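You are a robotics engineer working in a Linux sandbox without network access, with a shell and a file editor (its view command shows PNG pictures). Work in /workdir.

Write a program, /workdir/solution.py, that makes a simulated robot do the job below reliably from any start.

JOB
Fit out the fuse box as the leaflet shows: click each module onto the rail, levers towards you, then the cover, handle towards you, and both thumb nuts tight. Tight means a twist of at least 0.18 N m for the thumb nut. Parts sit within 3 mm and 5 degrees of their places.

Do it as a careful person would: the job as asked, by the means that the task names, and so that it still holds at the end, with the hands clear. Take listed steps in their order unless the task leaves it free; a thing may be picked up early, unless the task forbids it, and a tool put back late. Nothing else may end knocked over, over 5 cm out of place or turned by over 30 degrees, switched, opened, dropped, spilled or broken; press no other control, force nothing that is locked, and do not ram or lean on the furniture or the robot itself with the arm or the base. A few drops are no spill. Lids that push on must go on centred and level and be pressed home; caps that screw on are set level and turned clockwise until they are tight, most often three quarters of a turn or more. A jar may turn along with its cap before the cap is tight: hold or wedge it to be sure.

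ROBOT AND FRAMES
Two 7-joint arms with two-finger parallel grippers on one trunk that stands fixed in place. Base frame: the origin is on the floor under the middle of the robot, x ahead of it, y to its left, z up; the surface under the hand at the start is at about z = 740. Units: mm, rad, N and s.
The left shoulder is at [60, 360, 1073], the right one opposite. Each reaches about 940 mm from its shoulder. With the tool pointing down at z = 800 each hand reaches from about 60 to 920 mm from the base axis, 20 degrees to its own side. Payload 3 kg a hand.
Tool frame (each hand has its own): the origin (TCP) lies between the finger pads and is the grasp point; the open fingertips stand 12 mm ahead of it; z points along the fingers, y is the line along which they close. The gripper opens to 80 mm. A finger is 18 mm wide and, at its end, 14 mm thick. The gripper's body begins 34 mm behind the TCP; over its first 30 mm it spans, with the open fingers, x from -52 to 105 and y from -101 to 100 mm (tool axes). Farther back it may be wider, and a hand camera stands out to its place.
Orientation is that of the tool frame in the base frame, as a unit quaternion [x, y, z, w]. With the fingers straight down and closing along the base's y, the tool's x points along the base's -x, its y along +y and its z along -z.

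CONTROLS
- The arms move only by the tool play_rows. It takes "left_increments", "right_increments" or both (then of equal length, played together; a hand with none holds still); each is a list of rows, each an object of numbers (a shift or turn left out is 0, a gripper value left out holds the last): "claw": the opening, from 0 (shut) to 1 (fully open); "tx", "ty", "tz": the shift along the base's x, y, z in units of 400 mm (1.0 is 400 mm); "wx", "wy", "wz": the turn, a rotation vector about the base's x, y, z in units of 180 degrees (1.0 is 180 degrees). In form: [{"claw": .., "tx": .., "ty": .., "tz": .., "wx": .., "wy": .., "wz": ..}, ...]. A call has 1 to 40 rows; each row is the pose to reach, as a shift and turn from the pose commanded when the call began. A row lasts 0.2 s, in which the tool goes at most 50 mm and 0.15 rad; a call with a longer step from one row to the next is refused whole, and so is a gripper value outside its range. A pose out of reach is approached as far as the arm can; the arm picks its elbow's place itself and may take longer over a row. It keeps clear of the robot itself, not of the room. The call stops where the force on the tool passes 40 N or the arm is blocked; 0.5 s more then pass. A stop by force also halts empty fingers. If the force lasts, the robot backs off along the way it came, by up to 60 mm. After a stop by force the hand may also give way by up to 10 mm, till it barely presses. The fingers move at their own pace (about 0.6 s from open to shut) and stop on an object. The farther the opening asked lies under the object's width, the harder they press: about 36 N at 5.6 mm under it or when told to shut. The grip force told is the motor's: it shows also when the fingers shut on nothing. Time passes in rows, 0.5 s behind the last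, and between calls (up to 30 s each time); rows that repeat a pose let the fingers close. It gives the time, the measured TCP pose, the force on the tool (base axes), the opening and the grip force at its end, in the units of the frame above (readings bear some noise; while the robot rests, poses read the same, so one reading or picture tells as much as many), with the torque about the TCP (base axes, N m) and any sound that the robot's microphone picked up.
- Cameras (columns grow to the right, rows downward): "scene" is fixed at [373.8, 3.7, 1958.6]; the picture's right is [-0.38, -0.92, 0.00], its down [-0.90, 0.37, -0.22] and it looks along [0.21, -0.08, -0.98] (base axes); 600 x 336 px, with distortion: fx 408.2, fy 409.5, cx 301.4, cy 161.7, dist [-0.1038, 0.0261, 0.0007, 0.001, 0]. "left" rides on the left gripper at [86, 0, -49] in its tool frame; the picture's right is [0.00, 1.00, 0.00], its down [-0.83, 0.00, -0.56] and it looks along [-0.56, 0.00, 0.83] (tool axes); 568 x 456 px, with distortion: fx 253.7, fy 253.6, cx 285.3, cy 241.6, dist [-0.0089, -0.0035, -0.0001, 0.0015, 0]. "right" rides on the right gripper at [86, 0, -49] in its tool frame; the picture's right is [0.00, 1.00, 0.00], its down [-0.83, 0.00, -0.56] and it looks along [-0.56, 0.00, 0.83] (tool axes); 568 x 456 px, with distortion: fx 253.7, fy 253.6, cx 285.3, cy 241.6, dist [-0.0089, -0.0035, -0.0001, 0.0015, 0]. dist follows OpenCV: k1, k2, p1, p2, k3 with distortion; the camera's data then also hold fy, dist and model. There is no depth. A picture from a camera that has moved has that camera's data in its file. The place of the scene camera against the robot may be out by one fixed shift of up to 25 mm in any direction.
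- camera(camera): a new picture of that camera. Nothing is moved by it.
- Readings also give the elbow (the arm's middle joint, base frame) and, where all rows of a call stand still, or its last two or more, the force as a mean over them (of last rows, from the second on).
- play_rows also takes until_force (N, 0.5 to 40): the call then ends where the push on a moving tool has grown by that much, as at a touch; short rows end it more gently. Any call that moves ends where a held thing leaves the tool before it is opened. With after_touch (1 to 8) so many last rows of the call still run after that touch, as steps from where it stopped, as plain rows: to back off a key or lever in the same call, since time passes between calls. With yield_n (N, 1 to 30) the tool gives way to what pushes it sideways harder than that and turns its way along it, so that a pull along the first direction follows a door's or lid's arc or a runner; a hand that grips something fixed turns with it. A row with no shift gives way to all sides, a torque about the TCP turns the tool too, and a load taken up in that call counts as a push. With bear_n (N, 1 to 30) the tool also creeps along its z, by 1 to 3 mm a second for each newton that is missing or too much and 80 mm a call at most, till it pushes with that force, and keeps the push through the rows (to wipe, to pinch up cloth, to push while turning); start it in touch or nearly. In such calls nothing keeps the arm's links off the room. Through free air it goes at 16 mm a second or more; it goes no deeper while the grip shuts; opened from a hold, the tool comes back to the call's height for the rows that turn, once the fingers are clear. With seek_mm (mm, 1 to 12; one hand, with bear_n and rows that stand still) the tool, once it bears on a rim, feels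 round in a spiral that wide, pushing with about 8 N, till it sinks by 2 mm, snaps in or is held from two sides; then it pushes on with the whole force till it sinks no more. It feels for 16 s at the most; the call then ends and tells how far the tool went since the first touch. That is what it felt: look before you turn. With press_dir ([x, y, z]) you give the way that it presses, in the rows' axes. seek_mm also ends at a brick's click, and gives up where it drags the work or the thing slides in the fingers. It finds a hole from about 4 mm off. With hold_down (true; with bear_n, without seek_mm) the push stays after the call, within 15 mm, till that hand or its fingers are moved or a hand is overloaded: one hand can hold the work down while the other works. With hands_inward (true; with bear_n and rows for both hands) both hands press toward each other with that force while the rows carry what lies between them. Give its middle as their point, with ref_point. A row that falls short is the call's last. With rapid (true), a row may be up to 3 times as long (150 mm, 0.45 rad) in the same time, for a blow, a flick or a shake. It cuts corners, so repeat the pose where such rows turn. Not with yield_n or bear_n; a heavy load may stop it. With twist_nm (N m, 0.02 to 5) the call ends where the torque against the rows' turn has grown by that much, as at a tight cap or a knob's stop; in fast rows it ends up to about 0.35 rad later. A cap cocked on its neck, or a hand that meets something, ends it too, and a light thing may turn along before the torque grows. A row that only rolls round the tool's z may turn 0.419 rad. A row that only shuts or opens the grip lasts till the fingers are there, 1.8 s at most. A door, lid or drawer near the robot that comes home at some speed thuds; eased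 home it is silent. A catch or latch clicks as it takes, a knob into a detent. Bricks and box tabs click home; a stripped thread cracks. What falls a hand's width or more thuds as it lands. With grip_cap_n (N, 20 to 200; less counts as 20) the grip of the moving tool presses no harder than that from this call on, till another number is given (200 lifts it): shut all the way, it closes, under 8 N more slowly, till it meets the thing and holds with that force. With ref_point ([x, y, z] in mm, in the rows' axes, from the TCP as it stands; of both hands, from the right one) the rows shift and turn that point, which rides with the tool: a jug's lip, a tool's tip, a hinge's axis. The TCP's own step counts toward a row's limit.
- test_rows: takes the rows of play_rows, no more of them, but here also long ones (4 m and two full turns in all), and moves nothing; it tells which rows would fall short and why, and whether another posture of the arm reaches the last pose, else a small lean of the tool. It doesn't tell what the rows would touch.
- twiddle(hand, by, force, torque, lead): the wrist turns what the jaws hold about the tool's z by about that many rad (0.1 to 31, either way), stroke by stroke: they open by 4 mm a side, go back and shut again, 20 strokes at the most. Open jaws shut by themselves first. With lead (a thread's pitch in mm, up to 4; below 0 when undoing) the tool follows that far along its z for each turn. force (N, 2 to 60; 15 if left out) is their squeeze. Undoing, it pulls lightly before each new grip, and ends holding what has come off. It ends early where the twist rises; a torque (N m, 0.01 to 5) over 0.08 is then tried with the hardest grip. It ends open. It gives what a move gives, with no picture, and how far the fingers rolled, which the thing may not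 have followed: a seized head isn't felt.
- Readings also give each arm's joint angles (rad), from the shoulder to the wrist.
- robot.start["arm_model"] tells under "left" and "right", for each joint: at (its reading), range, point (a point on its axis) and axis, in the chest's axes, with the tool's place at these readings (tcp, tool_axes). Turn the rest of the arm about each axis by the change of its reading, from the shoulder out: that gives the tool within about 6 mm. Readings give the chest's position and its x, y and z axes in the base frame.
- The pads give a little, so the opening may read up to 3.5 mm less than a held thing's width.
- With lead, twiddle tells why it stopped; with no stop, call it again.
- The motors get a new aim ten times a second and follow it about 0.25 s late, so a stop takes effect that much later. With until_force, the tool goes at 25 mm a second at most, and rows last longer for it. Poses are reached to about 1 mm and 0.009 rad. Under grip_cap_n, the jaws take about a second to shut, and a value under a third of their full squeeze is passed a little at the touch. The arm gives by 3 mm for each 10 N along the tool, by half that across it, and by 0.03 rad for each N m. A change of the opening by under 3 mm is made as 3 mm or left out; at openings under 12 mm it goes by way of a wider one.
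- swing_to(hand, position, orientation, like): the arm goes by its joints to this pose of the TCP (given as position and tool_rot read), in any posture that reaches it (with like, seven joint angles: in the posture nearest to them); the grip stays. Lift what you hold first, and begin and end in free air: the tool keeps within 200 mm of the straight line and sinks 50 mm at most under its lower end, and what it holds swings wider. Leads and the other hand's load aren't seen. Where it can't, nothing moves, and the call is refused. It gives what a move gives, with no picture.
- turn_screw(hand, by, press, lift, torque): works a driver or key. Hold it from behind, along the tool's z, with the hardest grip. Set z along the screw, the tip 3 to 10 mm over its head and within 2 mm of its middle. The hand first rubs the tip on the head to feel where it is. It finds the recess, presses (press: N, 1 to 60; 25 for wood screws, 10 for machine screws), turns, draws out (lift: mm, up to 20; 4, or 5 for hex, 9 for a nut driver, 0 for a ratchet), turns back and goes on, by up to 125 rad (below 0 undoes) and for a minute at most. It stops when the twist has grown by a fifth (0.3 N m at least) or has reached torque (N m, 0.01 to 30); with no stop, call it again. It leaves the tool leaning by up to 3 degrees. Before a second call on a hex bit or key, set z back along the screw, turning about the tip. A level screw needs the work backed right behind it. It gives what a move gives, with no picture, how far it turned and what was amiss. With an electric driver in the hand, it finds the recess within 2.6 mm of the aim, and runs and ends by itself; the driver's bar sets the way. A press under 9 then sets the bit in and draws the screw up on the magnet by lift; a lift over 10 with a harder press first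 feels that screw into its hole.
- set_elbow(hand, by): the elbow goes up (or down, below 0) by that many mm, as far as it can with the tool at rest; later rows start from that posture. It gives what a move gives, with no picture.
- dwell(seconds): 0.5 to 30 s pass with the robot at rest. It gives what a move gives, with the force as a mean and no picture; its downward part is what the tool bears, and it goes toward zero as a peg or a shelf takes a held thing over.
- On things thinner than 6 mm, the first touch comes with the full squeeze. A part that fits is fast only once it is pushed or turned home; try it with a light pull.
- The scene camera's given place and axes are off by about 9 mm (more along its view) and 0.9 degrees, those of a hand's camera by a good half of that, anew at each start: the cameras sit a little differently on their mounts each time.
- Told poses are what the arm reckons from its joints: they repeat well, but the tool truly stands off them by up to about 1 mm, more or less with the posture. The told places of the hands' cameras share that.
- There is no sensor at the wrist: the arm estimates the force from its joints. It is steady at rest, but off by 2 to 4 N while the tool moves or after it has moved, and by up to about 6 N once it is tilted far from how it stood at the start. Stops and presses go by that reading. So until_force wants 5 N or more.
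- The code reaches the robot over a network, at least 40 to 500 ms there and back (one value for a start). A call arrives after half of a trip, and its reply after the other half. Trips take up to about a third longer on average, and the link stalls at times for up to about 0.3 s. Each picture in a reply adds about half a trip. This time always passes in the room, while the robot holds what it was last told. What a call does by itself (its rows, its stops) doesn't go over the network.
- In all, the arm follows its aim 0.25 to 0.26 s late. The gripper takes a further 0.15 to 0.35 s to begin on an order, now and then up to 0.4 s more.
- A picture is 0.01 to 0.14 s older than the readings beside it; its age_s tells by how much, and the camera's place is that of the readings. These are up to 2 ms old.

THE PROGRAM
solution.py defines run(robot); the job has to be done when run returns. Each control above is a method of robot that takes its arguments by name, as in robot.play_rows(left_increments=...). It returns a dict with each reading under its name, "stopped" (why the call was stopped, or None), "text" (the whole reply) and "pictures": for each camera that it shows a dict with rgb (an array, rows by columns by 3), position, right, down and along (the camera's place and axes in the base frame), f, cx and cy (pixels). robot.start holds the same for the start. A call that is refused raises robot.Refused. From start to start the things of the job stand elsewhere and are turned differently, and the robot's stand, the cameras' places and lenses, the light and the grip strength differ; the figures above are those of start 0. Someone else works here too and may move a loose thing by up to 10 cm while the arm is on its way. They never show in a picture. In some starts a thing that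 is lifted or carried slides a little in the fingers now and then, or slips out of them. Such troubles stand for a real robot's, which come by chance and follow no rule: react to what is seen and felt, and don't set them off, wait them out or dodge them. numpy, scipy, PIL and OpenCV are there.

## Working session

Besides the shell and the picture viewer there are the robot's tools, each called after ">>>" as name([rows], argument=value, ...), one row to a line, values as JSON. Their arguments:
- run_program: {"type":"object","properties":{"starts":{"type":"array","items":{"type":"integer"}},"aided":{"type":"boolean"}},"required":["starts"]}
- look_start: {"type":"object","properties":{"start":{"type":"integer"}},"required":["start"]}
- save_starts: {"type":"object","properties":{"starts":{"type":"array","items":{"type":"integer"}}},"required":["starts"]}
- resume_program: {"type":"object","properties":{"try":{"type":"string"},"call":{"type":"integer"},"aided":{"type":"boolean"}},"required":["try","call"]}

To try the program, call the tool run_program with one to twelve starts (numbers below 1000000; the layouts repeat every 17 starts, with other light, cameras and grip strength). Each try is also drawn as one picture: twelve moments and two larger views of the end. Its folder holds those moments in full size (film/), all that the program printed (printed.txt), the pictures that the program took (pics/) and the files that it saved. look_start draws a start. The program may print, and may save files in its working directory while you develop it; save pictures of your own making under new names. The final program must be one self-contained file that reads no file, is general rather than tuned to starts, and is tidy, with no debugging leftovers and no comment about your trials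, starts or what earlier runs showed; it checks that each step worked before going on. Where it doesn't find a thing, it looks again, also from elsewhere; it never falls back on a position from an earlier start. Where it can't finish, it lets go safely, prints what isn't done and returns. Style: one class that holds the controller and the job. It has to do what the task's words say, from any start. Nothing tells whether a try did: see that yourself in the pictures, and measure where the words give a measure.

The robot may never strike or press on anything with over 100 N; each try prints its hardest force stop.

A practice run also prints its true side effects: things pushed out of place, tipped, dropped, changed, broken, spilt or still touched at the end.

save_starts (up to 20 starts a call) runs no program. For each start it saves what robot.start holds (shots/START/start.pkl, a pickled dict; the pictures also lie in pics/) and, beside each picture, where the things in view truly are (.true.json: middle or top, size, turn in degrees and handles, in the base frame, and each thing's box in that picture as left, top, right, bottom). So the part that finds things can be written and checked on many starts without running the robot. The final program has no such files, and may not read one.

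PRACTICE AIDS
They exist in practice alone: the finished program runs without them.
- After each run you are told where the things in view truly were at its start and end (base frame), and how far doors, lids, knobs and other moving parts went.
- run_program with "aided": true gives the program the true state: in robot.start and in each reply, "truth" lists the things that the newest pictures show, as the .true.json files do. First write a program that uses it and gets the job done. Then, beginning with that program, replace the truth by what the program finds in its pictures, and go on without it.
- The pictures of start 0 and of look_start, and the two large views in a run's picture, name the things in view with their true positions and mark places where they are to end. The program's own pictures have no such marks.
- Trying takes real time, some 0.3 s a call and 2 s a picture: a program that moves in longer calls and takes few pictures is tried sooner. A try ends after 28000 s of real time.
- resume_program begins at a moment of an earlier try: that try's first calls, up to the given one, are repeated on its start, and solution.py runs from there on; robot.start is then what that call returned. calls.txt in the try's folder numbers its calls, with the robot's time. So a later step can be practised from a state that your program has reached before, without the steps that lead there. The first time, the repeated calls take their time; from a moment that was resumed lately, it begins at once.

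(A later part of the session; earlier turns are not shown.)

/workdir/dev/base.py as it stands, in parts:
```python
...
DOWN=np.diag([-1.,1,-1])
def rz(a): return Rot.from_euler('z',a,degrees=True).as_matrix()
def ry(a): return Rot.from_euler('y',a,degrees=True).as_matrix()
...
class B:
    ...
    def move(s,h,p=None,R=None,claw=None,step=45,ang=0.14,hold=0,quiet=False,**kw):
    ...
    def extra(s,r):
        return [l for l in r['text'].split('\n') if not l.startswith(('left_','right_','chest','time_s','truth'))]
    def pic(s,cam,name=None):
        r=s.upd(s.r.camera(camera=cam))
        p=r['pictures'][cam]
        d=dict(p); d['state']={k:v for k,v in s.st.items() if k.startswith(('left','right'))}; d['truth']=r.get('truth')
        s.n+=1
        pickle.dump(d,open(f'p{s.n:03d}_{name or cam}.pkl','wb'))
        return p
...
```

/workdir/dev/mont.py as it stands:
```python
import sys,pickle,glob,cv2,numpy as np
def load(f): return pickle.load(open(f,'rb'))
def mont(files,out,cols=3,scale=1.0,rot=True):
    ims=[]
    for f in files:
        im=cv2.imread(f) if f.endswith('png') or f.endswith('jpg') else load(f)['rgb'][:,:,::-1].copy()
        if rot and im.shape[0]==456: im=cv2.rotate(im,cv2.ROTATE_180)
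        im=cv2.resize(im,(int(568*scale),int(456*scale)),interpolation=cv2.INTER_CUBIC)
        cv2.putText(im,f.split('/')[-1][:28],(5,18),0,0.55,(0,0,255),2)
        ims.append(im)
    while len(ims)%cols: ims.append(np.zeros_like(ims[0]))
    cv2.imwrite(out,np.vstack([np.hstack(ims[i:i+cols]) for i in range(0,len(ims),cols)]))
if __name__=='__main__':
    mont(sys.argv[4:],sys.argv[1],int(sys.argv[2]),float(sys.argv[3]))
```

```bash
cd /workdir; d=$(ls -d runs/* | tail -1); cut -c1-700 $d/printed.txt | head -42; python3 dev/mont.py /tmp/a.png 5 0.7 $d/p0*.pkl
```

```text
left -> [ 500.  450. 1050.] err [-0.5 -0.1  0.5] [-0.23 -0.11  0.  ] F [0.0, -1.7, -0.1] M [0.31, 0.01, -0.17] w 80.1 0.2 stop None []
right -> [ 663.5 -537.2  800. ] err [ 0.2 -0.2 -0.1] [ 0.    0.   -0.51] F [1.9, 0.1, 1.0] M [-0.01, 0.19, -0.05] w 40.0 0.0 stop None []
right -> [ 663.5 -537.2  763. ] err [-0.4 -0.1  0.3] [0.   0.   0.06] F [0.4, 0.5, 1.8] M [-0.05, -0.04, -0.02] w 39.8 0.2 stop None []
right still {} [662.9, -537.3, 763.3] [-0.695, 0.719, 0.0, 0.0] F [-0.1, 0.5, 1.6] M [-0.27, -0.06, -0.1] w 14.1 36.2 stop None t 10.8 []
right -> [ 663.5 -537.2  790. ] err [ 0.5  0.  -0.9] [0.   0.16 0.06] F [0.1, -0.6, -1.7] M [-0.04, 0.03, -0.24] w 14.1 36.2 stop None []
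   TRUTH [('fuse box cover', [714.0, -539.0, 782.0], -92.0, 0, [766.0, 797.0])]
right -> [ 663.5 -537.2  900. ] err [-1.1  0.3  0.4] [-0.16  0.    0.06] F [0.2, -1.3, -2.3] M [0.06, 0.1, -0.17] w 14.1 35.5 stop None []
   TRUTH [('fuse box cover', [713.0, -538.0, 892.0], -92.0, 0, [877.0, 908.0])]
right -> [ 623.5 -170.   900. ] err [ 0.6 -0.4  0.4] [-0.   -0.16  0.  ] F [0.2, -0.3, -1.6] M [-0.16, 0.03, -0.04] w 14.1 36.0 stop None []
   TRUTH [('fuse box cover', [675.0, -170.0, 892.0], -90.0, 0, [877.0, 907.0])]
right -> [ 623.5 -170.   850. ] err [ 0.9  0.3 -0.2] [ 0.08 -0.24  0.  ] F [0.4, -0.1, -1.6] M [-0.16, 0.01, -0.04] w 14.1 36.6 stop None []
right -> [ 623.5 -170.   805. ] err [-0.2 -0.4 17. ] [ 0.16 -0.    0.  ] F [0.5, -0.1, -1.1] M [-0.05, 0.04, -0.11] w 14.1 36.1 stop stopped in row 12 (right hand): the force on the tool changed by as much as was asked; the commanded pose now lies on the row's line, as far along as the tool got ["stopped in row 12 (right hand): the force on the tool changed by as much as was asked; the commanded pose now lies on the row's line, as far along as the tool got"]
   TRUTH [('fuse box cover', [674.0, -170.0, 814.0], -90.0, 0, [799.0, 829.0])]
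right still {'bear_n': 10, 'yield_n': 2} [623.6, -170.2, 821.9] [0.707, -0.707, 0.0, -0.001] F [1.6, 0.1, 5.6] M [0.15, -0.18, 0.03] w 14.1 35.9 stop None t 28.9 []
   TRUTH [('fuse box cover', [674.0, -170.0, 814.0], -90.0, 0, [799.0, 829.0])]
right still {} [623.3, -170.3, 822.0] [0.707, -0.707, 0.0, -0.001] F [-0.1, -1.2, 1.2] M [0.07, -0.12, -0.05] w 29.9 0.0 stop None t 32.4 []
right -> [ 623.5 -170.   900. ] err [-0.8 -0.3 -3.9] [ 0.08 -0.08  0.  ] F [0.9, -0.4, -0.1] M [-0.03, -0.01, -0.18] w 29.9 0.0 stop None []
   TRUTH [('fuse box cover', [674.0, -170.0, 814.0], -90.0, 0, [799.0, 829.0])]
right -> [ 487. -443.  790.] err [0.5 0.8 0.3] [-0.34  0.11 -0.11] F [-0.2, 0.6, 0.6] M [-0.06, 0.01, -0.06] w 45.1 0.0 stop None []
right -> [ 487. -443.  755.] err [-0.1 -0.7 -0.3] [0.23 0.   0.46] F [0.0, -0.1, 3.3] M [-0.06, -0.02, 0.08] w 45.1 0.0 stop None []
right still {} [486.7, -443.8, 754.6] [-0.004, 1.0, 0.002, 0.0] F [0.1, -0.1, 3.1] M [-0.09, -0.03, 0.08] w 25.1 35.8 stop None t 43.7 []
right -> [ 487. -443.  880.] err [ 0.  -0.2 -0.2] [ 0.11 -0.23  0.  ] F [0.4, -1.2, 0.0] M [-0.04, 0.18, 0.05] w 25.1 36.1 stop None []
right -> [ 675. -310.  880.] err [-0.2 -0.7 -0.2] [0.   0.23 0.  ] F [0.5, -0.2, 1.7] M [0.02, -0.09, 0.08] w 25.1 36.6 stop None []
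right -> [ 675. -310.  842.] err [0.9 1.2 0.5] [-0.23 -0.11  0.  ] F [0.7, -0.9, 1.4] M [0.16, 0.0, 0.08] w 25.1 36.6 stop None []
right -> [ 675. -310.  815.] err [-0.7  0.4 14.9] [-0.11 -0.23 -0.11] F [0.5, 0.4, 1.7] M [-0.05, -0.03, 0.14] w 25.1 35.9 stop stopped in row 8 (right hand): the force on the tool changed by as much as was asked; the commanded pose now lies on the row's line, as far along as the tool got ["stopped in row 8 (right hand): the force on the tool changed by as much as was asked; the commanded pose now lies on the row's line, as far along as the tool got"]
   TRUTH [('thumb nut', [675.0, -310.0, 824.0], 174.0, 0, [815.0, 832.0]), ('thumb nut', [511.0, -328.0, 748.0], 69.0, 0, [740.0, 757.0])]
right still {'bear_n': 6} [674.3, -309.6, 829.9] [0.0, 1.0, -0.001, 0.002] F [-1.4, 0.2, 6.0] M [-0.01, 0.04, 0.11] w 25.1 36.1 stop None t 57.0 []
   TRUTH [('thumb nut', [675.0, -310.0, 824.0], 174.0, 0, [815.0, 832.0]), ('thumb nut', [511.0, -328.0, 748.0], 69.0, 0, [740.0, 757.0])]
tw [675.4, -309.0, 827.3] [-0.279, 0.96, -0.002, 0.0] [0.5, -0.5, 0.9] [-0.07, -0.13, -0.01] 39.4 108.4 None ['fingers rolled: 12.008', 'strokes: 6']
   TRUTH [('thumb nut', [675.0, -310.0, 822.0], -154.0, 0, [813.0, 830.0]), ('thumb nut', [511.0, -328.0, 748.0], 69.0, 0, [740.0, 757.0])]
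tw [674.6, -309.4, 825.5] [0.847, 0.532, 0.003, -0.004] [0.4, -0.9, 1.3] [-0.13, 0.05, -0.08] 39.4 151.8 None ['fingers rolled: 12.008', 'strokes: 5']
   TRUTH [('thumb nut', [675.0, -310.0, 820.0], -123.0, 0, [811.0, 828.0]), ('thumb nut', [511.0, -328.0, 748.0], 69.0, 0, [740.0, 757.0])]
tw [674.7, -309.6, 823.3] [0.664, 0.748, 0.004, 0.001] [1.6, -0.4, 0.6] [-0.1, 0.08, 0.0] 39.4 204.6 None ['fingers rolled: 12.008', 'strokes: 5']
   TRUTH [('thumb nut', [675.0, -310.0, 818.0], -92.0, 0, [809.0, 826.0]), ('thumb nut', [511.0, -328.0, 748.0], 69.0, 0, [740.0, 757.0])]
tw [674.8, -309.8, 822.4] [0.22, 0.976, 0.0, 0.002] [0.4, -1.5, 0.7] [-0.06, -0.02, 0.03] 39.6 239.1 the twist at the wrist rose to the torque asked for ['fingers rolled: 2.827', 'strokes: 4', 'stopped: the twist at the wrist rose to the torque asked for']
   TRUTH [('thumb nut', [674.0, -310.0, 817.0], 131.0, 0, [809.0, 826.0]), ('thumb nut', [511.0, -328.0, 748.0], 69.0, 0, [740.0, 757.0])]
right still {} [674.8, -309.8, 822.4] [0.22, 0.976, 0.0, 0.002] F [0.4, -1.6, 0.7] M [-0.08, -0.02, 0.05] w 44.7 0.1 stop None t 242.1 []
right -> [ 675. -310.  900.] err [-0.3  0.2 -0.3] [0.14 0.09 0.  ] F [0.6, -1.3, -0.6] M [-0.01, -0.07, -0.27] w 44.7 0.1 stop None []
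right -> [ 511. -328.  790.] err [0.6 0.2 0.9] [0.11 0.11 0.11] F [-0.1, -0.9, 0.4] M [-0.04, 0.05, -0.04] w 44.7 0.1 stop None []
right -> [ 511. -328.  755.] err [ 0.2  0.4 -1.1] [0.11 0.23 0.23] F [1.2, -1.0, 0.4] M [-0.03, 0.0, 0.01] w 44.7 0.1 stop None []
right still {} [511.1, -327.6, 754.1] [-0.001, 1.0, -0.003, -0.003] F [1.2, -1.4, 1.1] M [0.0, -0.01, -0.05] w 23.5 36.2 stop None t 251.3 []
right -> [ 511. -328.  880.] err [-0.2 -0.2  0.2] [ 0.23 -0.23  0.11] F [1.0, 0.2, -0.1] M [-0.06, 0.12, 0.01] w 23.5 35.3 stop None []
```

View /tmp/a.png

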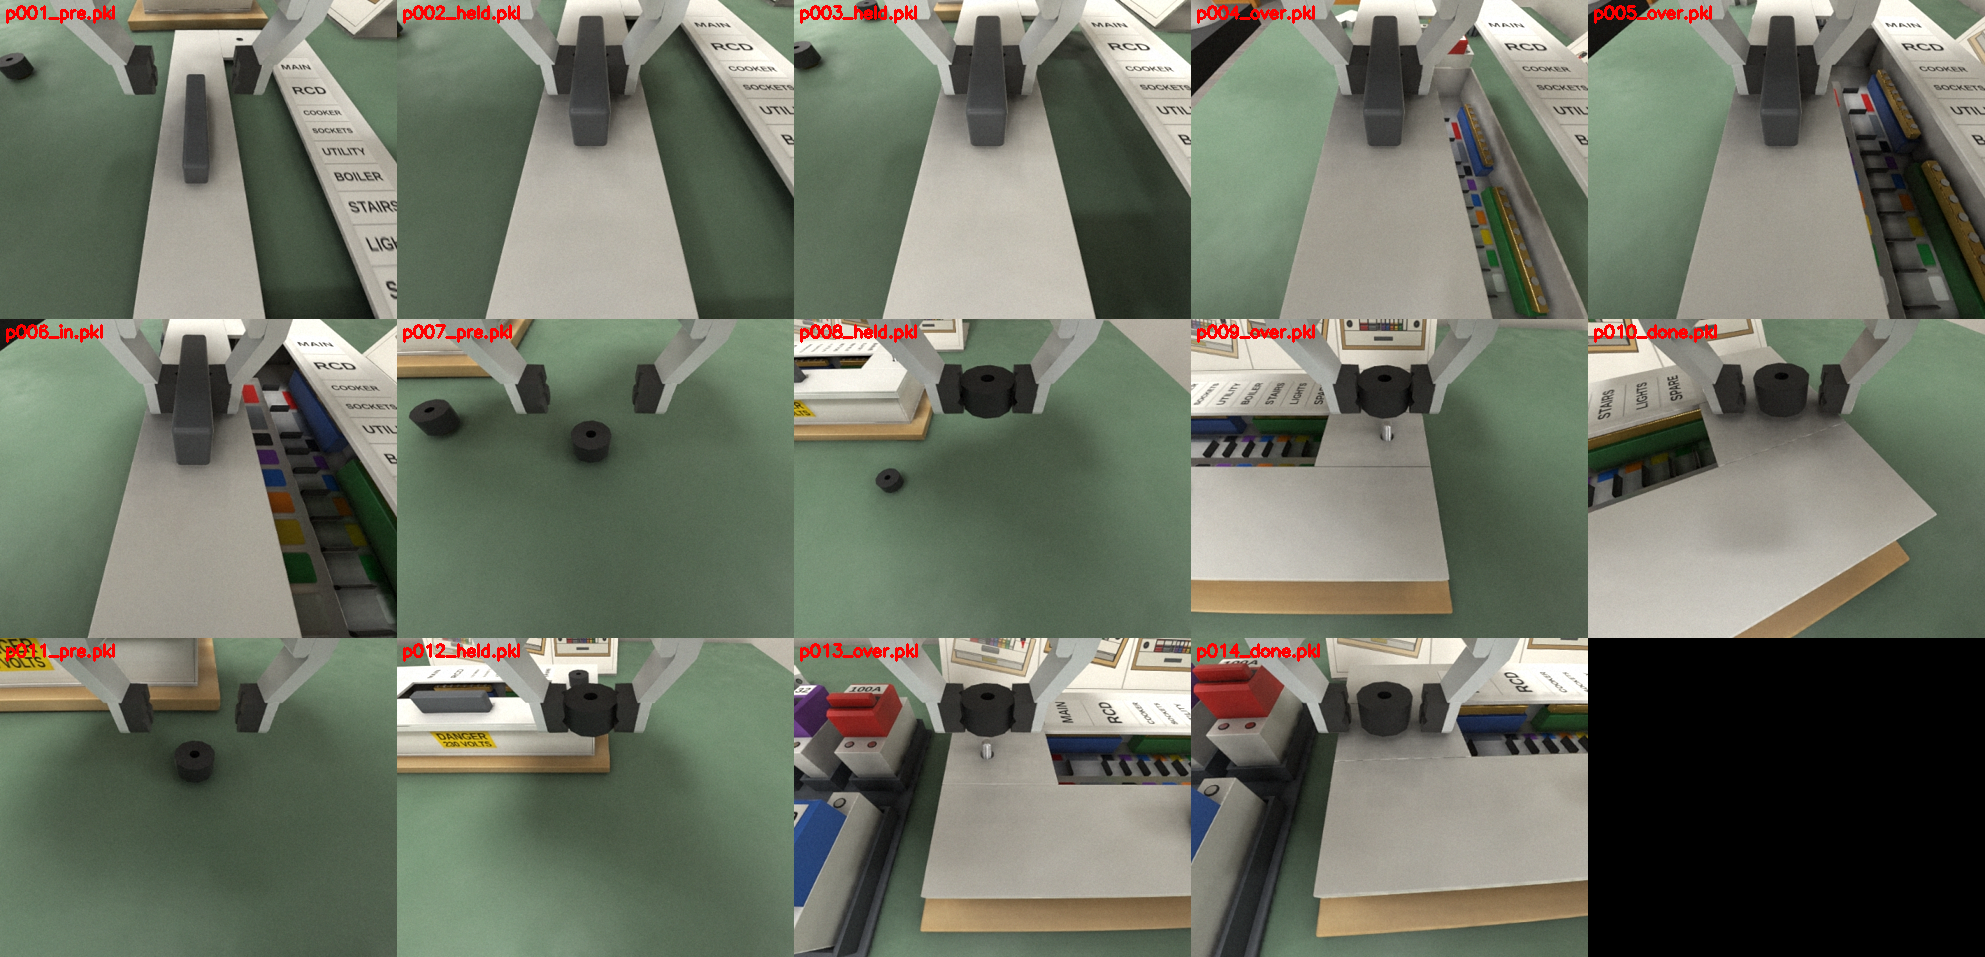

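```bash
cd /workdir; cat > dev/e5.py <<'E'
def run(robot):
    b=B(robot)
    pickle.dump(robot.start,open('start.pkl','wb'))
    b.move('right',[400,-560,1050],DOWN,quiet=True)
    SV={'left':[(480,400,1000,0,10),(740,380,1000,0,5),(720,120,1000,0,5),(620,60,980,90,10),(480,80,1000,0,15),(620,100,980,-90,10),(620,400,980,-90,0)],
        'right':[(480,-520,1000,0,10),(730,-500,1000,0,5),(720,-200,1000,0,5),(620,-140,980,-90,10),(480,-160,1000,0,15),(620,-170,980,90,10),(620,-480,980,90,0)]}
    for h in ('left','right'):
        for x,y,z,yaw,t in SV[h]:
            r=b.move(h,[x,y,z],rz(yaw)@ry(t)@DOWN,quiet=True); 
            if b.extra(r): print(h,x,y,b.extra(r))
            b.pic(h,'sv_'+h)
        b.move(h,[400,560 if h=='left' else -560,1050],DOWN,quiet=True)
    if robot.start['left_position'][1]>690:
      for p,R in (([500,100,900],rz(90)@DOWN),([900,100,800],DOWN),([500,200,900],rz(120)@DOWN),([450,100,810],rz(90)@ry(80)@DOWN)):
        rows=b.rows('left',p,R,step=200,ang=0.5)
        r=robot.test_rows(left_increments=rows); print({k:v for k,v in r.items() if k!='truth'})
E
cat dev/base.py dev/e5.py > solution.py
```

```text
(no output)
```

>>> run_program(starts=[17,18,19,20,21,22,23,24,25], aided=true)

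```text
start 17: the program ran to its end; ended at 52 s after 31 calls; force stops 0; side effects: none; picture: runs/008_start17/film.png
truly, at the start (base frame, mm): fuse box case middle [675.0, -170.0, 779.0], turned -90.0 degrees; fuse box cover middle [715.0, -539.0, 755.0], turned -92.0 degrees; red isolator middle [733.0, 70.0, 784.0], turned -90.0 degrees; grey trip switch middle [853.0, 278.0, 758.0], turned 43.0 degrees; black breaker middle [617.0, 145.0, 784.0], turned -90.0 degrees; purple breaker middle [733.0, 123.0, 784.0], turned -90.0 degrees; blue breaker middle [617.0, 61.0, 784.0], turned -90.0 degrees; orange breaker middle [617.0, 229.0, 784.0], turned -90.0 degrees; yellow breaker middle [733.0, 167.0, 784.0], turned -90.0 degrees; green breaker middle [617.0, 187.0, 784.0], turned -90.0 degrees; blank module middle [518.0, 325.0, 749.0], turned 143.0 degrees; thumb nut middle [487.0, -443.0, 748.0], turned 175.0 degrees; thumb nut middle [511.0, -328.0, 748.0], turned 69.0 degrees; breaker holder middle [675.0, 145.0, 752.0], turned -90.0 degrees
truly, at the end (base frame, mm): fuse box case middle [675.0, -170.0, 779.0], turned -90.0 degrees; fuse box cover middle [715.0, -539.0, 755.0], turned -92.0 degrees; red isolator middle [733.0, 70.0, 784.0], turned -90.0 degrees; grey trip switch middle [853.0, 278.0, 758.0], turned 43.0 degrees; black breaker middle [617.0, 145.0, 784.0], turned -90.0 degrees; purple breaker middle [733.0, 123.0, 784.0], turned -90.0 degrees; blue breaker middle [617.0, 61.0, 784.0], turned -90.0 degrees; orange breaker middle [617.0, 229.0, 784.0], turned -90.0 degrees; yellow breaker middle [733.0, 167.0, 784.0], turned -90.0 degrees; green breaker middle [617.0, 187.0, 784.0], turned -90.0 degrees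; blank module middle [518.0, 325.0, 749.0], turned 143.0 degrees; thumb nut middle [487.0, -443.0, 748.0], turned 175.0 degrees; thumb nut middle [511.0, -328.0, 748.0], turned 69.0 degrees

start 18: the program ran to its end; ended at 45 s after 31 calls; force stops 0; side effects: none; picture: runs/008_start18/film.png
truly, at the start (base frame, mm): fuse box case middle [710.0, 7.0, 779.0], turned -90.0 degrees; fuse box cover middle [814.0, -428.0, 755.0], turned -127.0 degrees; red isolator middle [768.0, 247.0, 784.0], turned -90.0 degrees; grey trip switch middle [902.0, 449.0, 758.0], turned 169.0 degrees; black breaker middle [652.0, 322.0, 784.0], turned -90.0 degrees; purple breaker middle [768.0, 300.0, 784.0], turned -90.0 degrees; blue breaker middle [652.0, 238.0, 784.0], turned -90.0 degrees; orange breaker middle [652.0, 406.0, 784.0], turned -90.0 degrees; yellow breaker middle [768.0, 344.0, 784.0], turned -90.0 degrees; green breaker middle [652.0, 364.0, 784.0], turned -90.0 degrees; blank module middle [497.0, 254.0, 749.0], turned 97.0 degrees; thumb nut middle [504.0, -208.0, 748.0], turned 54.0 degrees; thumb nut middle [617.0, -236.0, 748.0], turned 18.0 degrees; breaker holder middle [710.0, 322.0, 752.0], turned -90.0 degrees
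truly, at the end (base frame, mm): fuse box case middle [710.0, 7.0, 779.0], turned -90.0 degrees; fuse box cover middle [814.0, -428.0, 755.0], turned -127.0 degrees; red isolator middle [768.0, 247.0, 784.0], turned -90.0 degrees; grey trip switch middle [902.0, 449.0, 758.0], turned 169.0 degrees; black breaker middle [652.0, 322.0, 784.0], turned -90.0 degrees; purple breaker middle [768.0, 300.0, 784.0], turned -90.0 degrees; blue breaker middle [652.0, 238.0, 784.0], turned -90.0 degrees; orange breaker middle [652.0, 406.0, 784.0], turned -90.0 degrees; yellow breaker middle [768.0, 344.0, 784.0], turned -90.0 degrees; green breaker middle [652.0, 364.0, 784.0], turned -90.0 degrees; blank module middle [497.0, 254.0, 749.0], turned 97.0 degrees; thumb nut middle [504.0, -208.0, 748.0], turned 54.0 degrees; thumb nut middle [617.0, -236.0, 748.0], turned 18.0 degrees

start 19: the program ran to its end; ended at 48 s after 31 calls; force stops 0; side effects: none; picture: runs/008_start19/film.png
truly, at the start (base frame, mm): fuse box case middle [675.0, -99.0, 779.0], turned -90.0 degrees; fuse box cover middle [745.0, -536.0, 755.0], turned -134.0 degrees; red isolator middle [450.0, 121.0, 758.0], turned 155.0 degrees; grey trip switch middle [927.0, 268.0, 758.0], turned 162.0 degrees; black breaker middle [625.0, 232.0, 784.0], turned -71.0 degrees; purple breaker middle [742.0, 248.0, 784.0], turned -71.0 degrees; blue breaker middle [652.0, 152.0, 784.0], turned -71.0 degrees; orange breaker middle [598.0, 312.0, 784.0], turned -71.0 degrees; yellow breaker middle [728.0, 290.0, 784.0], turned -71.0 degrees; green breaker middle [612.0, 272.0, 784.0], turned -71.0 degrees; blank module middle [638.0, 192.0, 781.0], turned -71.0 degrees; thumb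 nut middle [452.0, -264.0, 748.0], turned 7.0 degrees; thumb nut middle [586.0, -335.0, 748.0], turned -114.0 degrees; breaker holder middle [680.0, 251.0, 752.0], turned -71.0 degrees; leaflet middle [968.0, -99.0, 873.0], turned -90.0 degrees
truly, at the end (base frame, mm): fuse box case middle [675.0, -99.0, 779.0], turned -90.0 degrees; fuse box cover middle [745.0, -536.0, 755.0], turned -134.0 degrees; red isolator middle [450.0, 121.0, 758.0], turned 155.0 degrees; grey trip switch middle [927.0, 268.0, 758.0], turned 162.0 degrees; black breaker middle [625.0, 232.0, 784.0], turned -71.0 degrees; purple breaker middle [742.0, 248.0, 784.0], turned -71.0 degrees; blue breaker middle [652.0, 152.0, 784.0], turned -71.0 degrees; orange breaker middle [598.0, 312.0, 784.0], turned -71.0 degrees; yellow breaker middle [728.0, 290.0, 784.0], turned -71.0 degrees; green breaker middle [612.0, 272.0, 784.0], turned -71.0 degrees; blank module middle [638.0, 192.0, 781.0], turned -71.0 degrees; thumb nut middle [452.0, -264.0, 748.0], turned 7.0 degrees; thumb nut middle [586.0, -335.0, 748.0], turned -114.0 degrees

start 20: the program ran to its end; ended at 58 s after 31 calls; force stops 0; side effects: none; picture: runs/008_start20/film.png
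truly, at the start (base frame, mm): fuse box case middle [745.0, -99.0, 779.0], turned -90.0 degrees; fuse box cover middle [808.0, -471.0, 755.0], turned -91.0 degrees; red isolator middle [798.0, 146.0, 784.0], turned -88.0 degrees; grey trip switch middle [569.0, 389.0, 758.0], turned 94.0 degrees; black breaker middle [680.0, 217.0, 784.0], turned -88.0 degrees; purple breaker middle [797.0, 199.0, 784.0], turned -88.0 degrees; blue breaker middle [683.0, 133.0, 784.0], turned -88.0 degrees; orange breaker middle [678.0, 301.0, 784.0], turned -88.0 degrees; yellow breaker middle [795.0, 243.0, 784.0], turned -88.0 degrees; green breaker middle [679.0, 259.0, 784.0], turned -88.0 degrees; blank module middle [503.0, 19.0, 749.0], turned 106.0 degrees; thumb nut middle [524.0, -338.0, 748.0], turned 1.0 degrees; thumb nut middle [593.0, -372.0, 748.0], turned -45.0 degrees; breaker holder middle [738.0, 219.0, 752.0], turned -88.0 degrees
truly, at the end (base frame, mm): fuse box case middle [745.0, -99.0, 779.0], turned -90.0 degrees; fuse box cover middle [808.0, -471.0, 755.0], turned -91.0 degrees; red isolator middle [798.0, 146.0, 784.0], turned -88.0 degrees; grey trip switch middle [569.0, 389.0, 758.0], turned 94.0 degrees; black breaker middle [680.0, 217.0, 784.0], turned -88.0 degrees; purple breaker middle [797.0, 199.0, 784.0], turned -88.0 degrees; blue breaker middle [683.0, 133.0, 784.0], turned -88.0 degrees; orange breaker middle [678.0, 301.0, 784.0], turned -88.0 degrees; yellow breaker middle [795.0, 243.0, 784.0], turned -88.0 degrees; green breaker middle [679.0, 259.0, 784.0], turned -88.0 degrees; blank module middle [503.0, 19.0, 749.0], turned 106.0 degrees; thumb nut middle [524.0, -338.0, 748.0], turned 1.0 degrees; thumb nut middle [593.0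, -372.0, 748.0], turned -45.0 degrees

start 21: the program ran to its end; ended at 46 s after 31 calls; force stops 0; side effects: none; picture: runs/008_start21/film.png
truly, at the start (base frame, mm): fuse box case middle [781.0, 7.0, 779.0], turned -90.0 degrees; fuse box cover middle [842.0, -457.0, 755.0], turned 25.0 degrees; red isolator middle [887.0, 257.0, 784.0], turned -113.0 degrees; grey trip switch middle [597.0, 236.0, 758.0], turned -86.0 degrees; black breaker middle [809.0, 371.0, 784.0], turned -113.0 degrees; purple breaker middle [908.0, 306.0, 784.0], turned -113.0 degrees; blue breaker middle [777.0, 294.0, 784.0], turned -113.0 degrees; orange breaker middle [842.0, 449.0, 784.0], turned -113.0 degrees; yellow breaker middle [925.0, 346.0, 784.0], turned -113.0 degrees; green breaker middle [826.0, 410.0, 784.0], turned -113.0 degrees; blank module middle [618.0, 463.0, 749.0], turned -116.0 degrees; thumb nut middle [711.0, -322.0, 748.0], turned 115.0 degrees; thumb nut middle [640.0, -170.0, 748.0], turned -69.0 degrees
truly, at the end (base frame, mm): fuse box case middle [781.0, 7.0, 779.0], turned -90.0 degrees; fuse box cover middle [842.0, -457.0, 755.0], turned 25.0 degrees; red isolator middle [887.0, 257.0, 784.0], turned -113.0 degrees; grey trip switch middle [597.0, 236.0, 758.0], turned -86.0 degrees; black breaker middle [809.0, 371.0, 784.0], turned -113.0 degrees; purple breaker middle [908.0, 306.0, 784.0], turned -113.0 degrees; blue breaker middle [777.0, 294.0, 784.0], turned -113.0 degrees; orange breaker middle [842.0, 449.0, 784.0], turned -113.0 degrees; yellow breaker middle [925.0, 346.0, 784.0], turned -113.0 degrees; green breaker middle [826.0, 410.0, 784.0], turned -113.0 degrees; blank module middle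 [618.0, 463.0, 749.0], turned -116.0 degrees; thumb nut middle [711.0, -322.0, 748.0], turned 115.0 degrees; thumb nut middle [640.0, -170.0, 748.0], turned -69.0 degrees

start 22: the program ran to its end; ended at 49 s after 31 calls; force stops 0; side effects: none; picture: runs/008_start22/film.png
truly, at the start (base frame, mm): fuse box case middle [675.0, -170.0, 779.0], turned -90.0 degrees; fuse box cover middle [802.0, -593.0, 755.0], turned -154.0 degrees; red isolator middle [773.0, 122.0, 760.0], turned 15.0 degrees; grey trip switch middle [658.0, 341.0, 766.0], turned 39.0 degrees; black breaker middle [563.0, 143.0, 784.0], turned -77.0 degrees; purple breaker middle [681.0, 147.0, 784.0], turned -77.0 degrees; blue breaker middle [581.0, 61.0, 784.0], turned -77.0 degrees; orange breaker middle [544.0, 225.0, 784.0], turned -77.0 degrees; yellow breaker middle [671.0, 189.0, 784.0], turned -77.0 degrees; green breaker middle [553.0, 184.0, 784.0], turned -77.0 degrees; blank module middle [593.0, 297.0, 752.0], turned 97.0 degrees; thumb nut middle [437.0, -383.0, 748.0], turned 59.0 degrees; thumb nut middle [520.0, -355.0, 748.0], turned 110.0 degrees; breaker holder middle [619.0, 155.0, 752.0], turned -77.0 degrees
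truly, at the end (base frame, mm): fuse box case middle [675.0, -170.0, 779.0], turned -90.0 degrees; fuse box cover middle [802.0, -593.0, 755.0], turned -154.0 degrees; red isolator middle [773.0, 122.0, 760.0], turned 15.0 degrees; grey trip switch middle [658.0, 341.0, 766.0], turned 39.0 degrees; black breaker middle [563.0, 143.0, 784.0], turned -77.0 degrees; purple breaker middle [681.0, 147.0, 784.0], turned -77.0 degrees; blue breaker middle [581.0, 61.0, 784.0], turned -77.0 degrees; orange breaker middle [544.0, 225.0, 784.0], turned -77.0 degrees; yellow breaker middle [671.0, 189.0, 784.0], turned -77.0 degrees; green breaker middle [553.0, 184.0, 784.0], turned -77.0 degrees; blank module middle [593.0, 297.0, 752.0], turned 97.0 degrees; thumb nut middle [437.0, -383.0, 748.0], turned 59.0 degrees; thumb nut middle [520.0, -355.0, 748.0], turned 110.0 degrees

start 23: the program ran to its end; ended at 45 s after 31 calls; force stops 0; side effects: none; picture: runs/008_start23/film.png
truly, at the start (base frame, mm): fuse box case middle [781.0, -64.0, 779.0], turned -90.0 degrees; fuse box cover middle [892.0, -506.0, 755.0], turned 169.0 degrees; red isolator middle [735.0, 184.0, 784.0], turned -84.0 degrees; grey trip switch middle [893.0, 446.0, 758.0], turned 118.0 degrees; black breaker middle [612.0, 246.0, 784.0], turned -84.0 degrees; purple breaker middle [729.0, 237.0, 784.0], turned -84.0 degrees; blue breaker middle [621.0, 163.0, 784.0], turned -84.0 degrees; orange breaker middle [602.0, 330.0, 784.0], turned -84.0 degrees; yellow breaker middle [724.0, 281.0, 784.0], turned -84.0 degrees; green breaker middle [607.0, 288.0, 784.0], turned -84.0 degrees; blank module middle [616.0, 204.0, 781.0], turned -84.0 degrees; thumb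 nut middle [605.0, -282.0, 748.0], turned -151.0 degrees; thumb nut middle [530.0, -278.0, 748.0], turned 120.0 degrees; breaker holder middle [669.0, 253.0, 752.0], turned -84.0 degrees
truly, at the end (base frame, mm): fuse box case middle [781.0, -64.0, 779.0], turned -90.0 degrees; fuse box cover middle [892.0, -506.0, 755.0], turned 169.0 degrees; red isolator middle [735.0, 184.0, 784.0], turned -84.0 degrees; grey trip switch middle [893.0, 446.0, 758.0], turned 118.0 degrees; black breaker middle [612.0, 246.0, 784.0], turned -84.0 degrees; purple breaker middle [729.0, 237.0, 784.0], turned -84.0 degrees; blue breaker middle [621.0, 163.0, 784.0], turned -84.0 degrees; orange breaker middle [602.0, 330.0, 784.0], turned -84.0 degrees; yellow breaker middle [724.0, 281.0, 784.0], turned -84.0 degrees; green breaker middle [607.0, 288.0, 784.0], turned -84.0 degrees; blank module middle [616.0, 204.0, 781.0], turned -84.0 degrees; thumb nut middle [605.0, -282.0, 748.0], turned -151.0 degrees; thumb nut middle [530.0, -278.0, 748.0], turned 120.0 degrees

start 24: the program ran to its end; ended at 44 s after 31 calls; force stops 0; side effects: none; picture: runs/008_start24/film.png
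truly, at the start (base frame, mm): fuse box case middle [639.0, -64.0, 779.0], turned -90.0 degrees; fuse box cover middle [748.0, -475.0, 755.0], turned 70.0 degrees; red isolator middle [838.0, 310.0, 758.0], turned -113.0 degrees; grey trip switch middle [670.0, 454.0, 758.0], turned -3.0 degrees; black breaker middle [582.0, 271.0, 784.0], turned -93.0 degrees; purple breaker middle [697.0, 244.0, 784.0], turned -93.0 degrees; blue breaker middle [579.0, 188.0, 784.0], turned -93.0 degrees; orange breaker middle [586.0, 355.0, 784.0], turned -93.0 degrees; yellow breaker middle [699.0, 288.0, 784.0], turned -93.0 degrees; green breaker middle [584.0, 313.0, 784.0], turned -93.0 degrees; blank module middle [413.0, 110.0, 749.0], turned -175.0 degrees; thumb nut middle [543.0, -306.0, 748.0], turned -75.0 degrees; thumb nut middle [468.0, -385.0, 748.0], turned 169.0 degrees; breaker holder middle [640.0, 269.0, 752.0], turned -93.0 degrees
truly, at the end (base frame, mm): fuse box case middle [639.0, -64.0, 779.0], turned -90.0 degrees; fuse box cover middle [748.0, -475.0, 755.0], turned 70.0 degrees; red isolator middle [838.0, 310.0, 758.0], turned -113.0 degrees; grey trip switch middle [670.0, 454.0, 758.0], turned -3.0 degrees; black breaker middle [582.0, 271.0, 784.0], turned -93.0 degrees; purple breaker middle [697.0, 244.0, 784.0], turned -93.0 degrees; blue breaker middle [579.0, 188.0, 784.0], turned -93.0 degrees; orange breaker middle [586.0, 355.0, 784.0], turned -93.0 degrees; yellow breaker middle [699.0, 288.0, 784.0], turned -93.0 degrees; green breaker middle [584.0, 313.0, 784.0], turned -93.0 degrees; blank module middle [413.0, 110.0, 749.0], turned -175.0 degrees; thumb nut middle [543.0, -306.0, 748.0], turned -75.0 degrees; thumb nut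 middle [468.0, -385.0, 748.0], turned 169.0 degrees

start 25: the program ran to its end; ended at 47 s after 31 calls; force stops 0; side effects: none; picture: runs/008_start25/film.png
truly, at the start (base frame, mm): fuse box case middle [675.0, -170.0, 779.0], turned -90.0 degrees; fuse box cover middle [816.0, -602.0, 755.0], turned -103.0 degrees; red isolator middle [818.0, 41.0, 761.0], turned -49.0 degrees; grey trip switch middle [855.0, 326.0, 758.0], turned 125.0 degrees; black breaker middle [617.0, 145.0, 784.0], turned -90.0 degrees; purple breaker middle [733.0, 124.0, 784.0], turned -90.0 degrees; blue breaker middle [617.0, 61.0, 784.0], turned -90.0 degrees; orange breaker middle [616.0, 229.0, 784.0], turned -90.0 degrees; yellow breaker middle [733.0, 168.0, 784.0], turned -90.0 degrees; green breaker middle [617.0, 187.0, 784.0], turned -90.0 degrees; blank module middle [542.0, 294.0, 749.0], turned 167.0 degrees; thumb nut middle [477.0, -307.0, 748.0], turned 137.0 degrees; thumb nut middle [397.0, -325.0, 748.0], turned -113.0 degrees; breaker holder middle [675.0, 146.0, 752.0], turned -90.0 degrees
truly, at the end (base frame, mm): fuse box case middle [675.0, -170.0, 779.0], turned -90.0 degrees; fuse box cover middle [816.0, -602.0, 755.0], turned -103.0 degrees; red isolator middle [818.0, 41.0, 761.0], turned -49.0 degrees; grey trip switch middle [855.0, 326.0, 758.0], turned 125.0 degrees; black breaker middle [617.0, 145.0, 784.0], turned -90.0 degrees; purple breaker middle [733.0, 124.0, 784.0], turned -90.0 degrees; blue breaker middle [617.0, 61.0, 784.0], turned -90.0 degrees; orange breaker middle [616.0, 229.0, 784.0], turned -90.0 degrees; yellow breaker middle [733.0, 168.0, 784.0], turned -90.0 degrees; green breaker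 middle [617.0, 187.0, 784.0], turned -90.0 degrees; blank module middle [542.0, 294.0, 749.0], turned 167.0 degrees; thumb nut middle [477.0, -307.0, 748.0], turned 137.0 degrees; thumb nut middle [397.0, -325.0, 748.0], turned -113.0 degrees
```

```bash
cd /workdir; ls; ls dev runs; cat dev/base.py; cat dev/e5.py
```

```text
dev
pics
runs
shots
solution.py
start0
dev:
ba1.py
base.py
e1.py
e2.py
e3.py
e4.py
e5.py
geo.py
m_case.py
m_cov.py
m_mod.py
meas.py
mont.py
o1.py
o2.py

runs:
002_start1
003_start0
004_start7
005_start0
006_start0
007_start0
008_start17
008_start18
008_start19
008_start20
008_start21
008_start22
008_start23
008_start24
008_start25
import numpy as np, cv2, pickle, json
from scipy.spatial.transform import Rotation as Rot
DOWN=np.diag([-1.,1,-1])
def rz(a): return Rot.from_euler('z',a,degrees=True).as_matrix()
def ry(a): return Rot.from_euler('y',a,degrees=True).as_matrix()
def rx(a): return Rot.from_euler('x',a,degrees=True).as_matrix()
CAMP=np.array([86,0,-49.]); CAML=np.array([-0.5625,0,0.8268])
class B:
    def __init__(s,robot):
        s.r=robot; s.st=robot.start; s.n=0; s.truth={}
        s.upd(robot.start)
    def upd(s,r):
        if 'left_position' in r: s.st=r
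        t=r.get('truth')
        if t:
            s.rawtruth=t
        return r
    def pose(s,h): return np.array(s.st[h+'_position'],float), Rot.from_quat(s.st[h+'_tool_rot']).as_matrix()
    def rows(s,h,p,R,claw=None,step=45,ang=0.14,hold=0):
        p0,R0=s.pose(h)
        d=np.array(p,float)-p0; w=Rot.from_matrix(R@R0.T).as_rotvec()
        n=int(max(1,np.ceil(np.linalg.norm(d)/step),np.ceil(np.linalg.norm(w)/ang)))
        out=[]
        for i in list(range(1,n+1))+[n]*hold:
            f=i/n
            row=dict(zip(['tx','ty','tz','wx','wy','wz'],[float(x) for x in np.r_[d*f/400,w*f/np.pi]]))
            if claw is not None: row['claw']=claw/80
            out.append(row)
        return out
    def move(s,h,p=None,R=None,claw=None,step=45,ang=0.14,hold=0,quiet=False,**kw):
        p0,R0=s.pose(h)
        p=p0 if p is None else np.array(p,float); R=R0 if R is None else R
        rows=s.rows(h,p,R,claw,step,ang,hold)
        if len(rows)>40:
            w=Rot.from_matrix(R@R0.T).as_rotvec()
            s.move(h,(p+p0)/2,Rot.from_rotvec(w/2).as_matrix()@R0,claw,step,ang,0,quiet,**kw)
            return s.move(h,p,R,claw,step,ang,hold,quiet,**kw)
        r=s.upd(s.r.play_rows(**{h+'_increments':rows},**kw))
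        p1,R1=s.pose(h)
        if not quiet:
            print(h,'->',np.round(p,1),'err',np.round(p1-p,1),np.round(np.degrees(Rot.from_matrix(R1@R.T).as_rotvec()),2),'F',r[h+'_force'],'M',r[h+'_moment'],'w',r[h+'_grip_width'],r[h+'_finger_force'],'stop',r['stopped'], s.extra(r))
        return r
    def extra(s,r):
        return [l for l in r['text'].split('\n') if not l.startswith(('left_','right_','chest','time_s','truth'))]
    def pic(s,cam,name=None):
        r=s.upd(s.r.camera(camera=cam))
        p=r['pictures'][cam]
        d=dict(p); d['state']={k:v for k,v in s.st.items() if k.startswith(('left','right'))}; d['truth']=r.get('truth')
        s.n+=1
        pickle.dump(d,open(f'p{s.n:03d}_{name or cam}.pkl','wb'))
        return p
    def look(s,h,target,dist,R,name=None):
        p=np.array(target,float)-R@CAML*dist-R@CAMP
        s.move(h,p,R); return s.pic(h,name)
B.extra=lambda s,r:[l[:500] for l in r['text'].split('\n') if not l.startswith(('left_','right_','chest','time_s','truth','left joints','right joints'))]
def _tr(s,name,cam='scene'):
    r=s.upd(s.r.camera(camera=cam))
    out=[t for t in r['truth'] if name in t['name']]
    print('   TRUTH',[(t['name'],t['centre'],t['yaw'],t['tilt'],t['foot_top_z']) for t in out]); return out
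B.tr=_tr
def _still(s,h,n=5,claw=None,**kw):
    row={'tx':0.0}
    if claw is not None: row['claw']=claw/80
    r=s.upd(s.r.play_rows(**{h+'_increments':[row]*n},**kw))
    print(h,'still',kw,r[h+'_position'],r[h+'_tool_rot'],'F',r[h+'_force'],'M',r[h+'_moment'],'w',r[h+'_grip_width'],r[h+'_finger_force'],'stop',r['stopped'],'t',r['time_s'],s.extra(r)); return r
B.still=_still
def _rel(s,h,d,n=1,hold=3,w=(0,0,0),claw=None,**kw):
    rows=[]
    for i in list(range(1,n+1))+[n]*hold:
        rows.append(dict(zip(['tx','ty','tz','wx','wy','wz'],[float(x) for x in np.r_[np.array(d)*i/n/400,np.array(w)*i/n/180]])))
        if claw is not None: rows[-1]['claw']=claw/80
    r=s.upd(s.r.play_rows(**{h+'_increments':rows},**kw))
    print(h,'rel',d,kw,r[h+'_position'],r[h+'_tool_rot'],'F',r[h+'_force'],'M',r[h+'_moment'],'w',r[h+'_grip_width'],'t',r['time_s'],s.extra(r)); return r
B.rel=_rel
def run(robot):
    b=B(robot)
    pickle.dump(robot.start,open('start.pkl','wb'))
    b.move('right',[400,-560,1050],DOWN,quiet=True)
    SV={'left':[(480,400,1000,0,10),(740,380,1000,0,5),(720,120,1000,0,5),(620,60,980,90,10),(480,80,1000,0,15),(620,100,980,-90,10),(620,400,980,-90,0)],
        'right':[(480,-520,1000,0,10),(730,-500,1000,0,5),(720,-200,1000,0,5),(620,-140,980,-90,10),(480,-160,1000,0,15),(620,-170,980,90,10),(620,-480,980,90,0)]}
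    for h in ('left','right'):
        for x,y,z,yaw,t in SV[h]:
            r=b.move(h,[x,y,z],rz(yaw)@ry(t)@DOWN,quiet=True); 
            if b.extra(r): print(h,x,y,b.extra(r))
            b.pic(h,'sv_'+h)
        b.move(h,[400,560 if h=='left' else -560,1050],DOWN,quiet=True)
    if robot.start['left_position'][1]>690:
      for p,R in (([500,100,900],rz(90)@DOWN),([900,100,800],DOWN),([500,200,900],rz(120)@DOWN),([450,100,810],rz(90)@ry(80)@DOWN)):
        rows=b.rows('left',p,R,step=200,ang=0.5)
        r=robot.test_rows(left_increments=rows); print({k:v for k,v in r.items() if k!='truth'})
```

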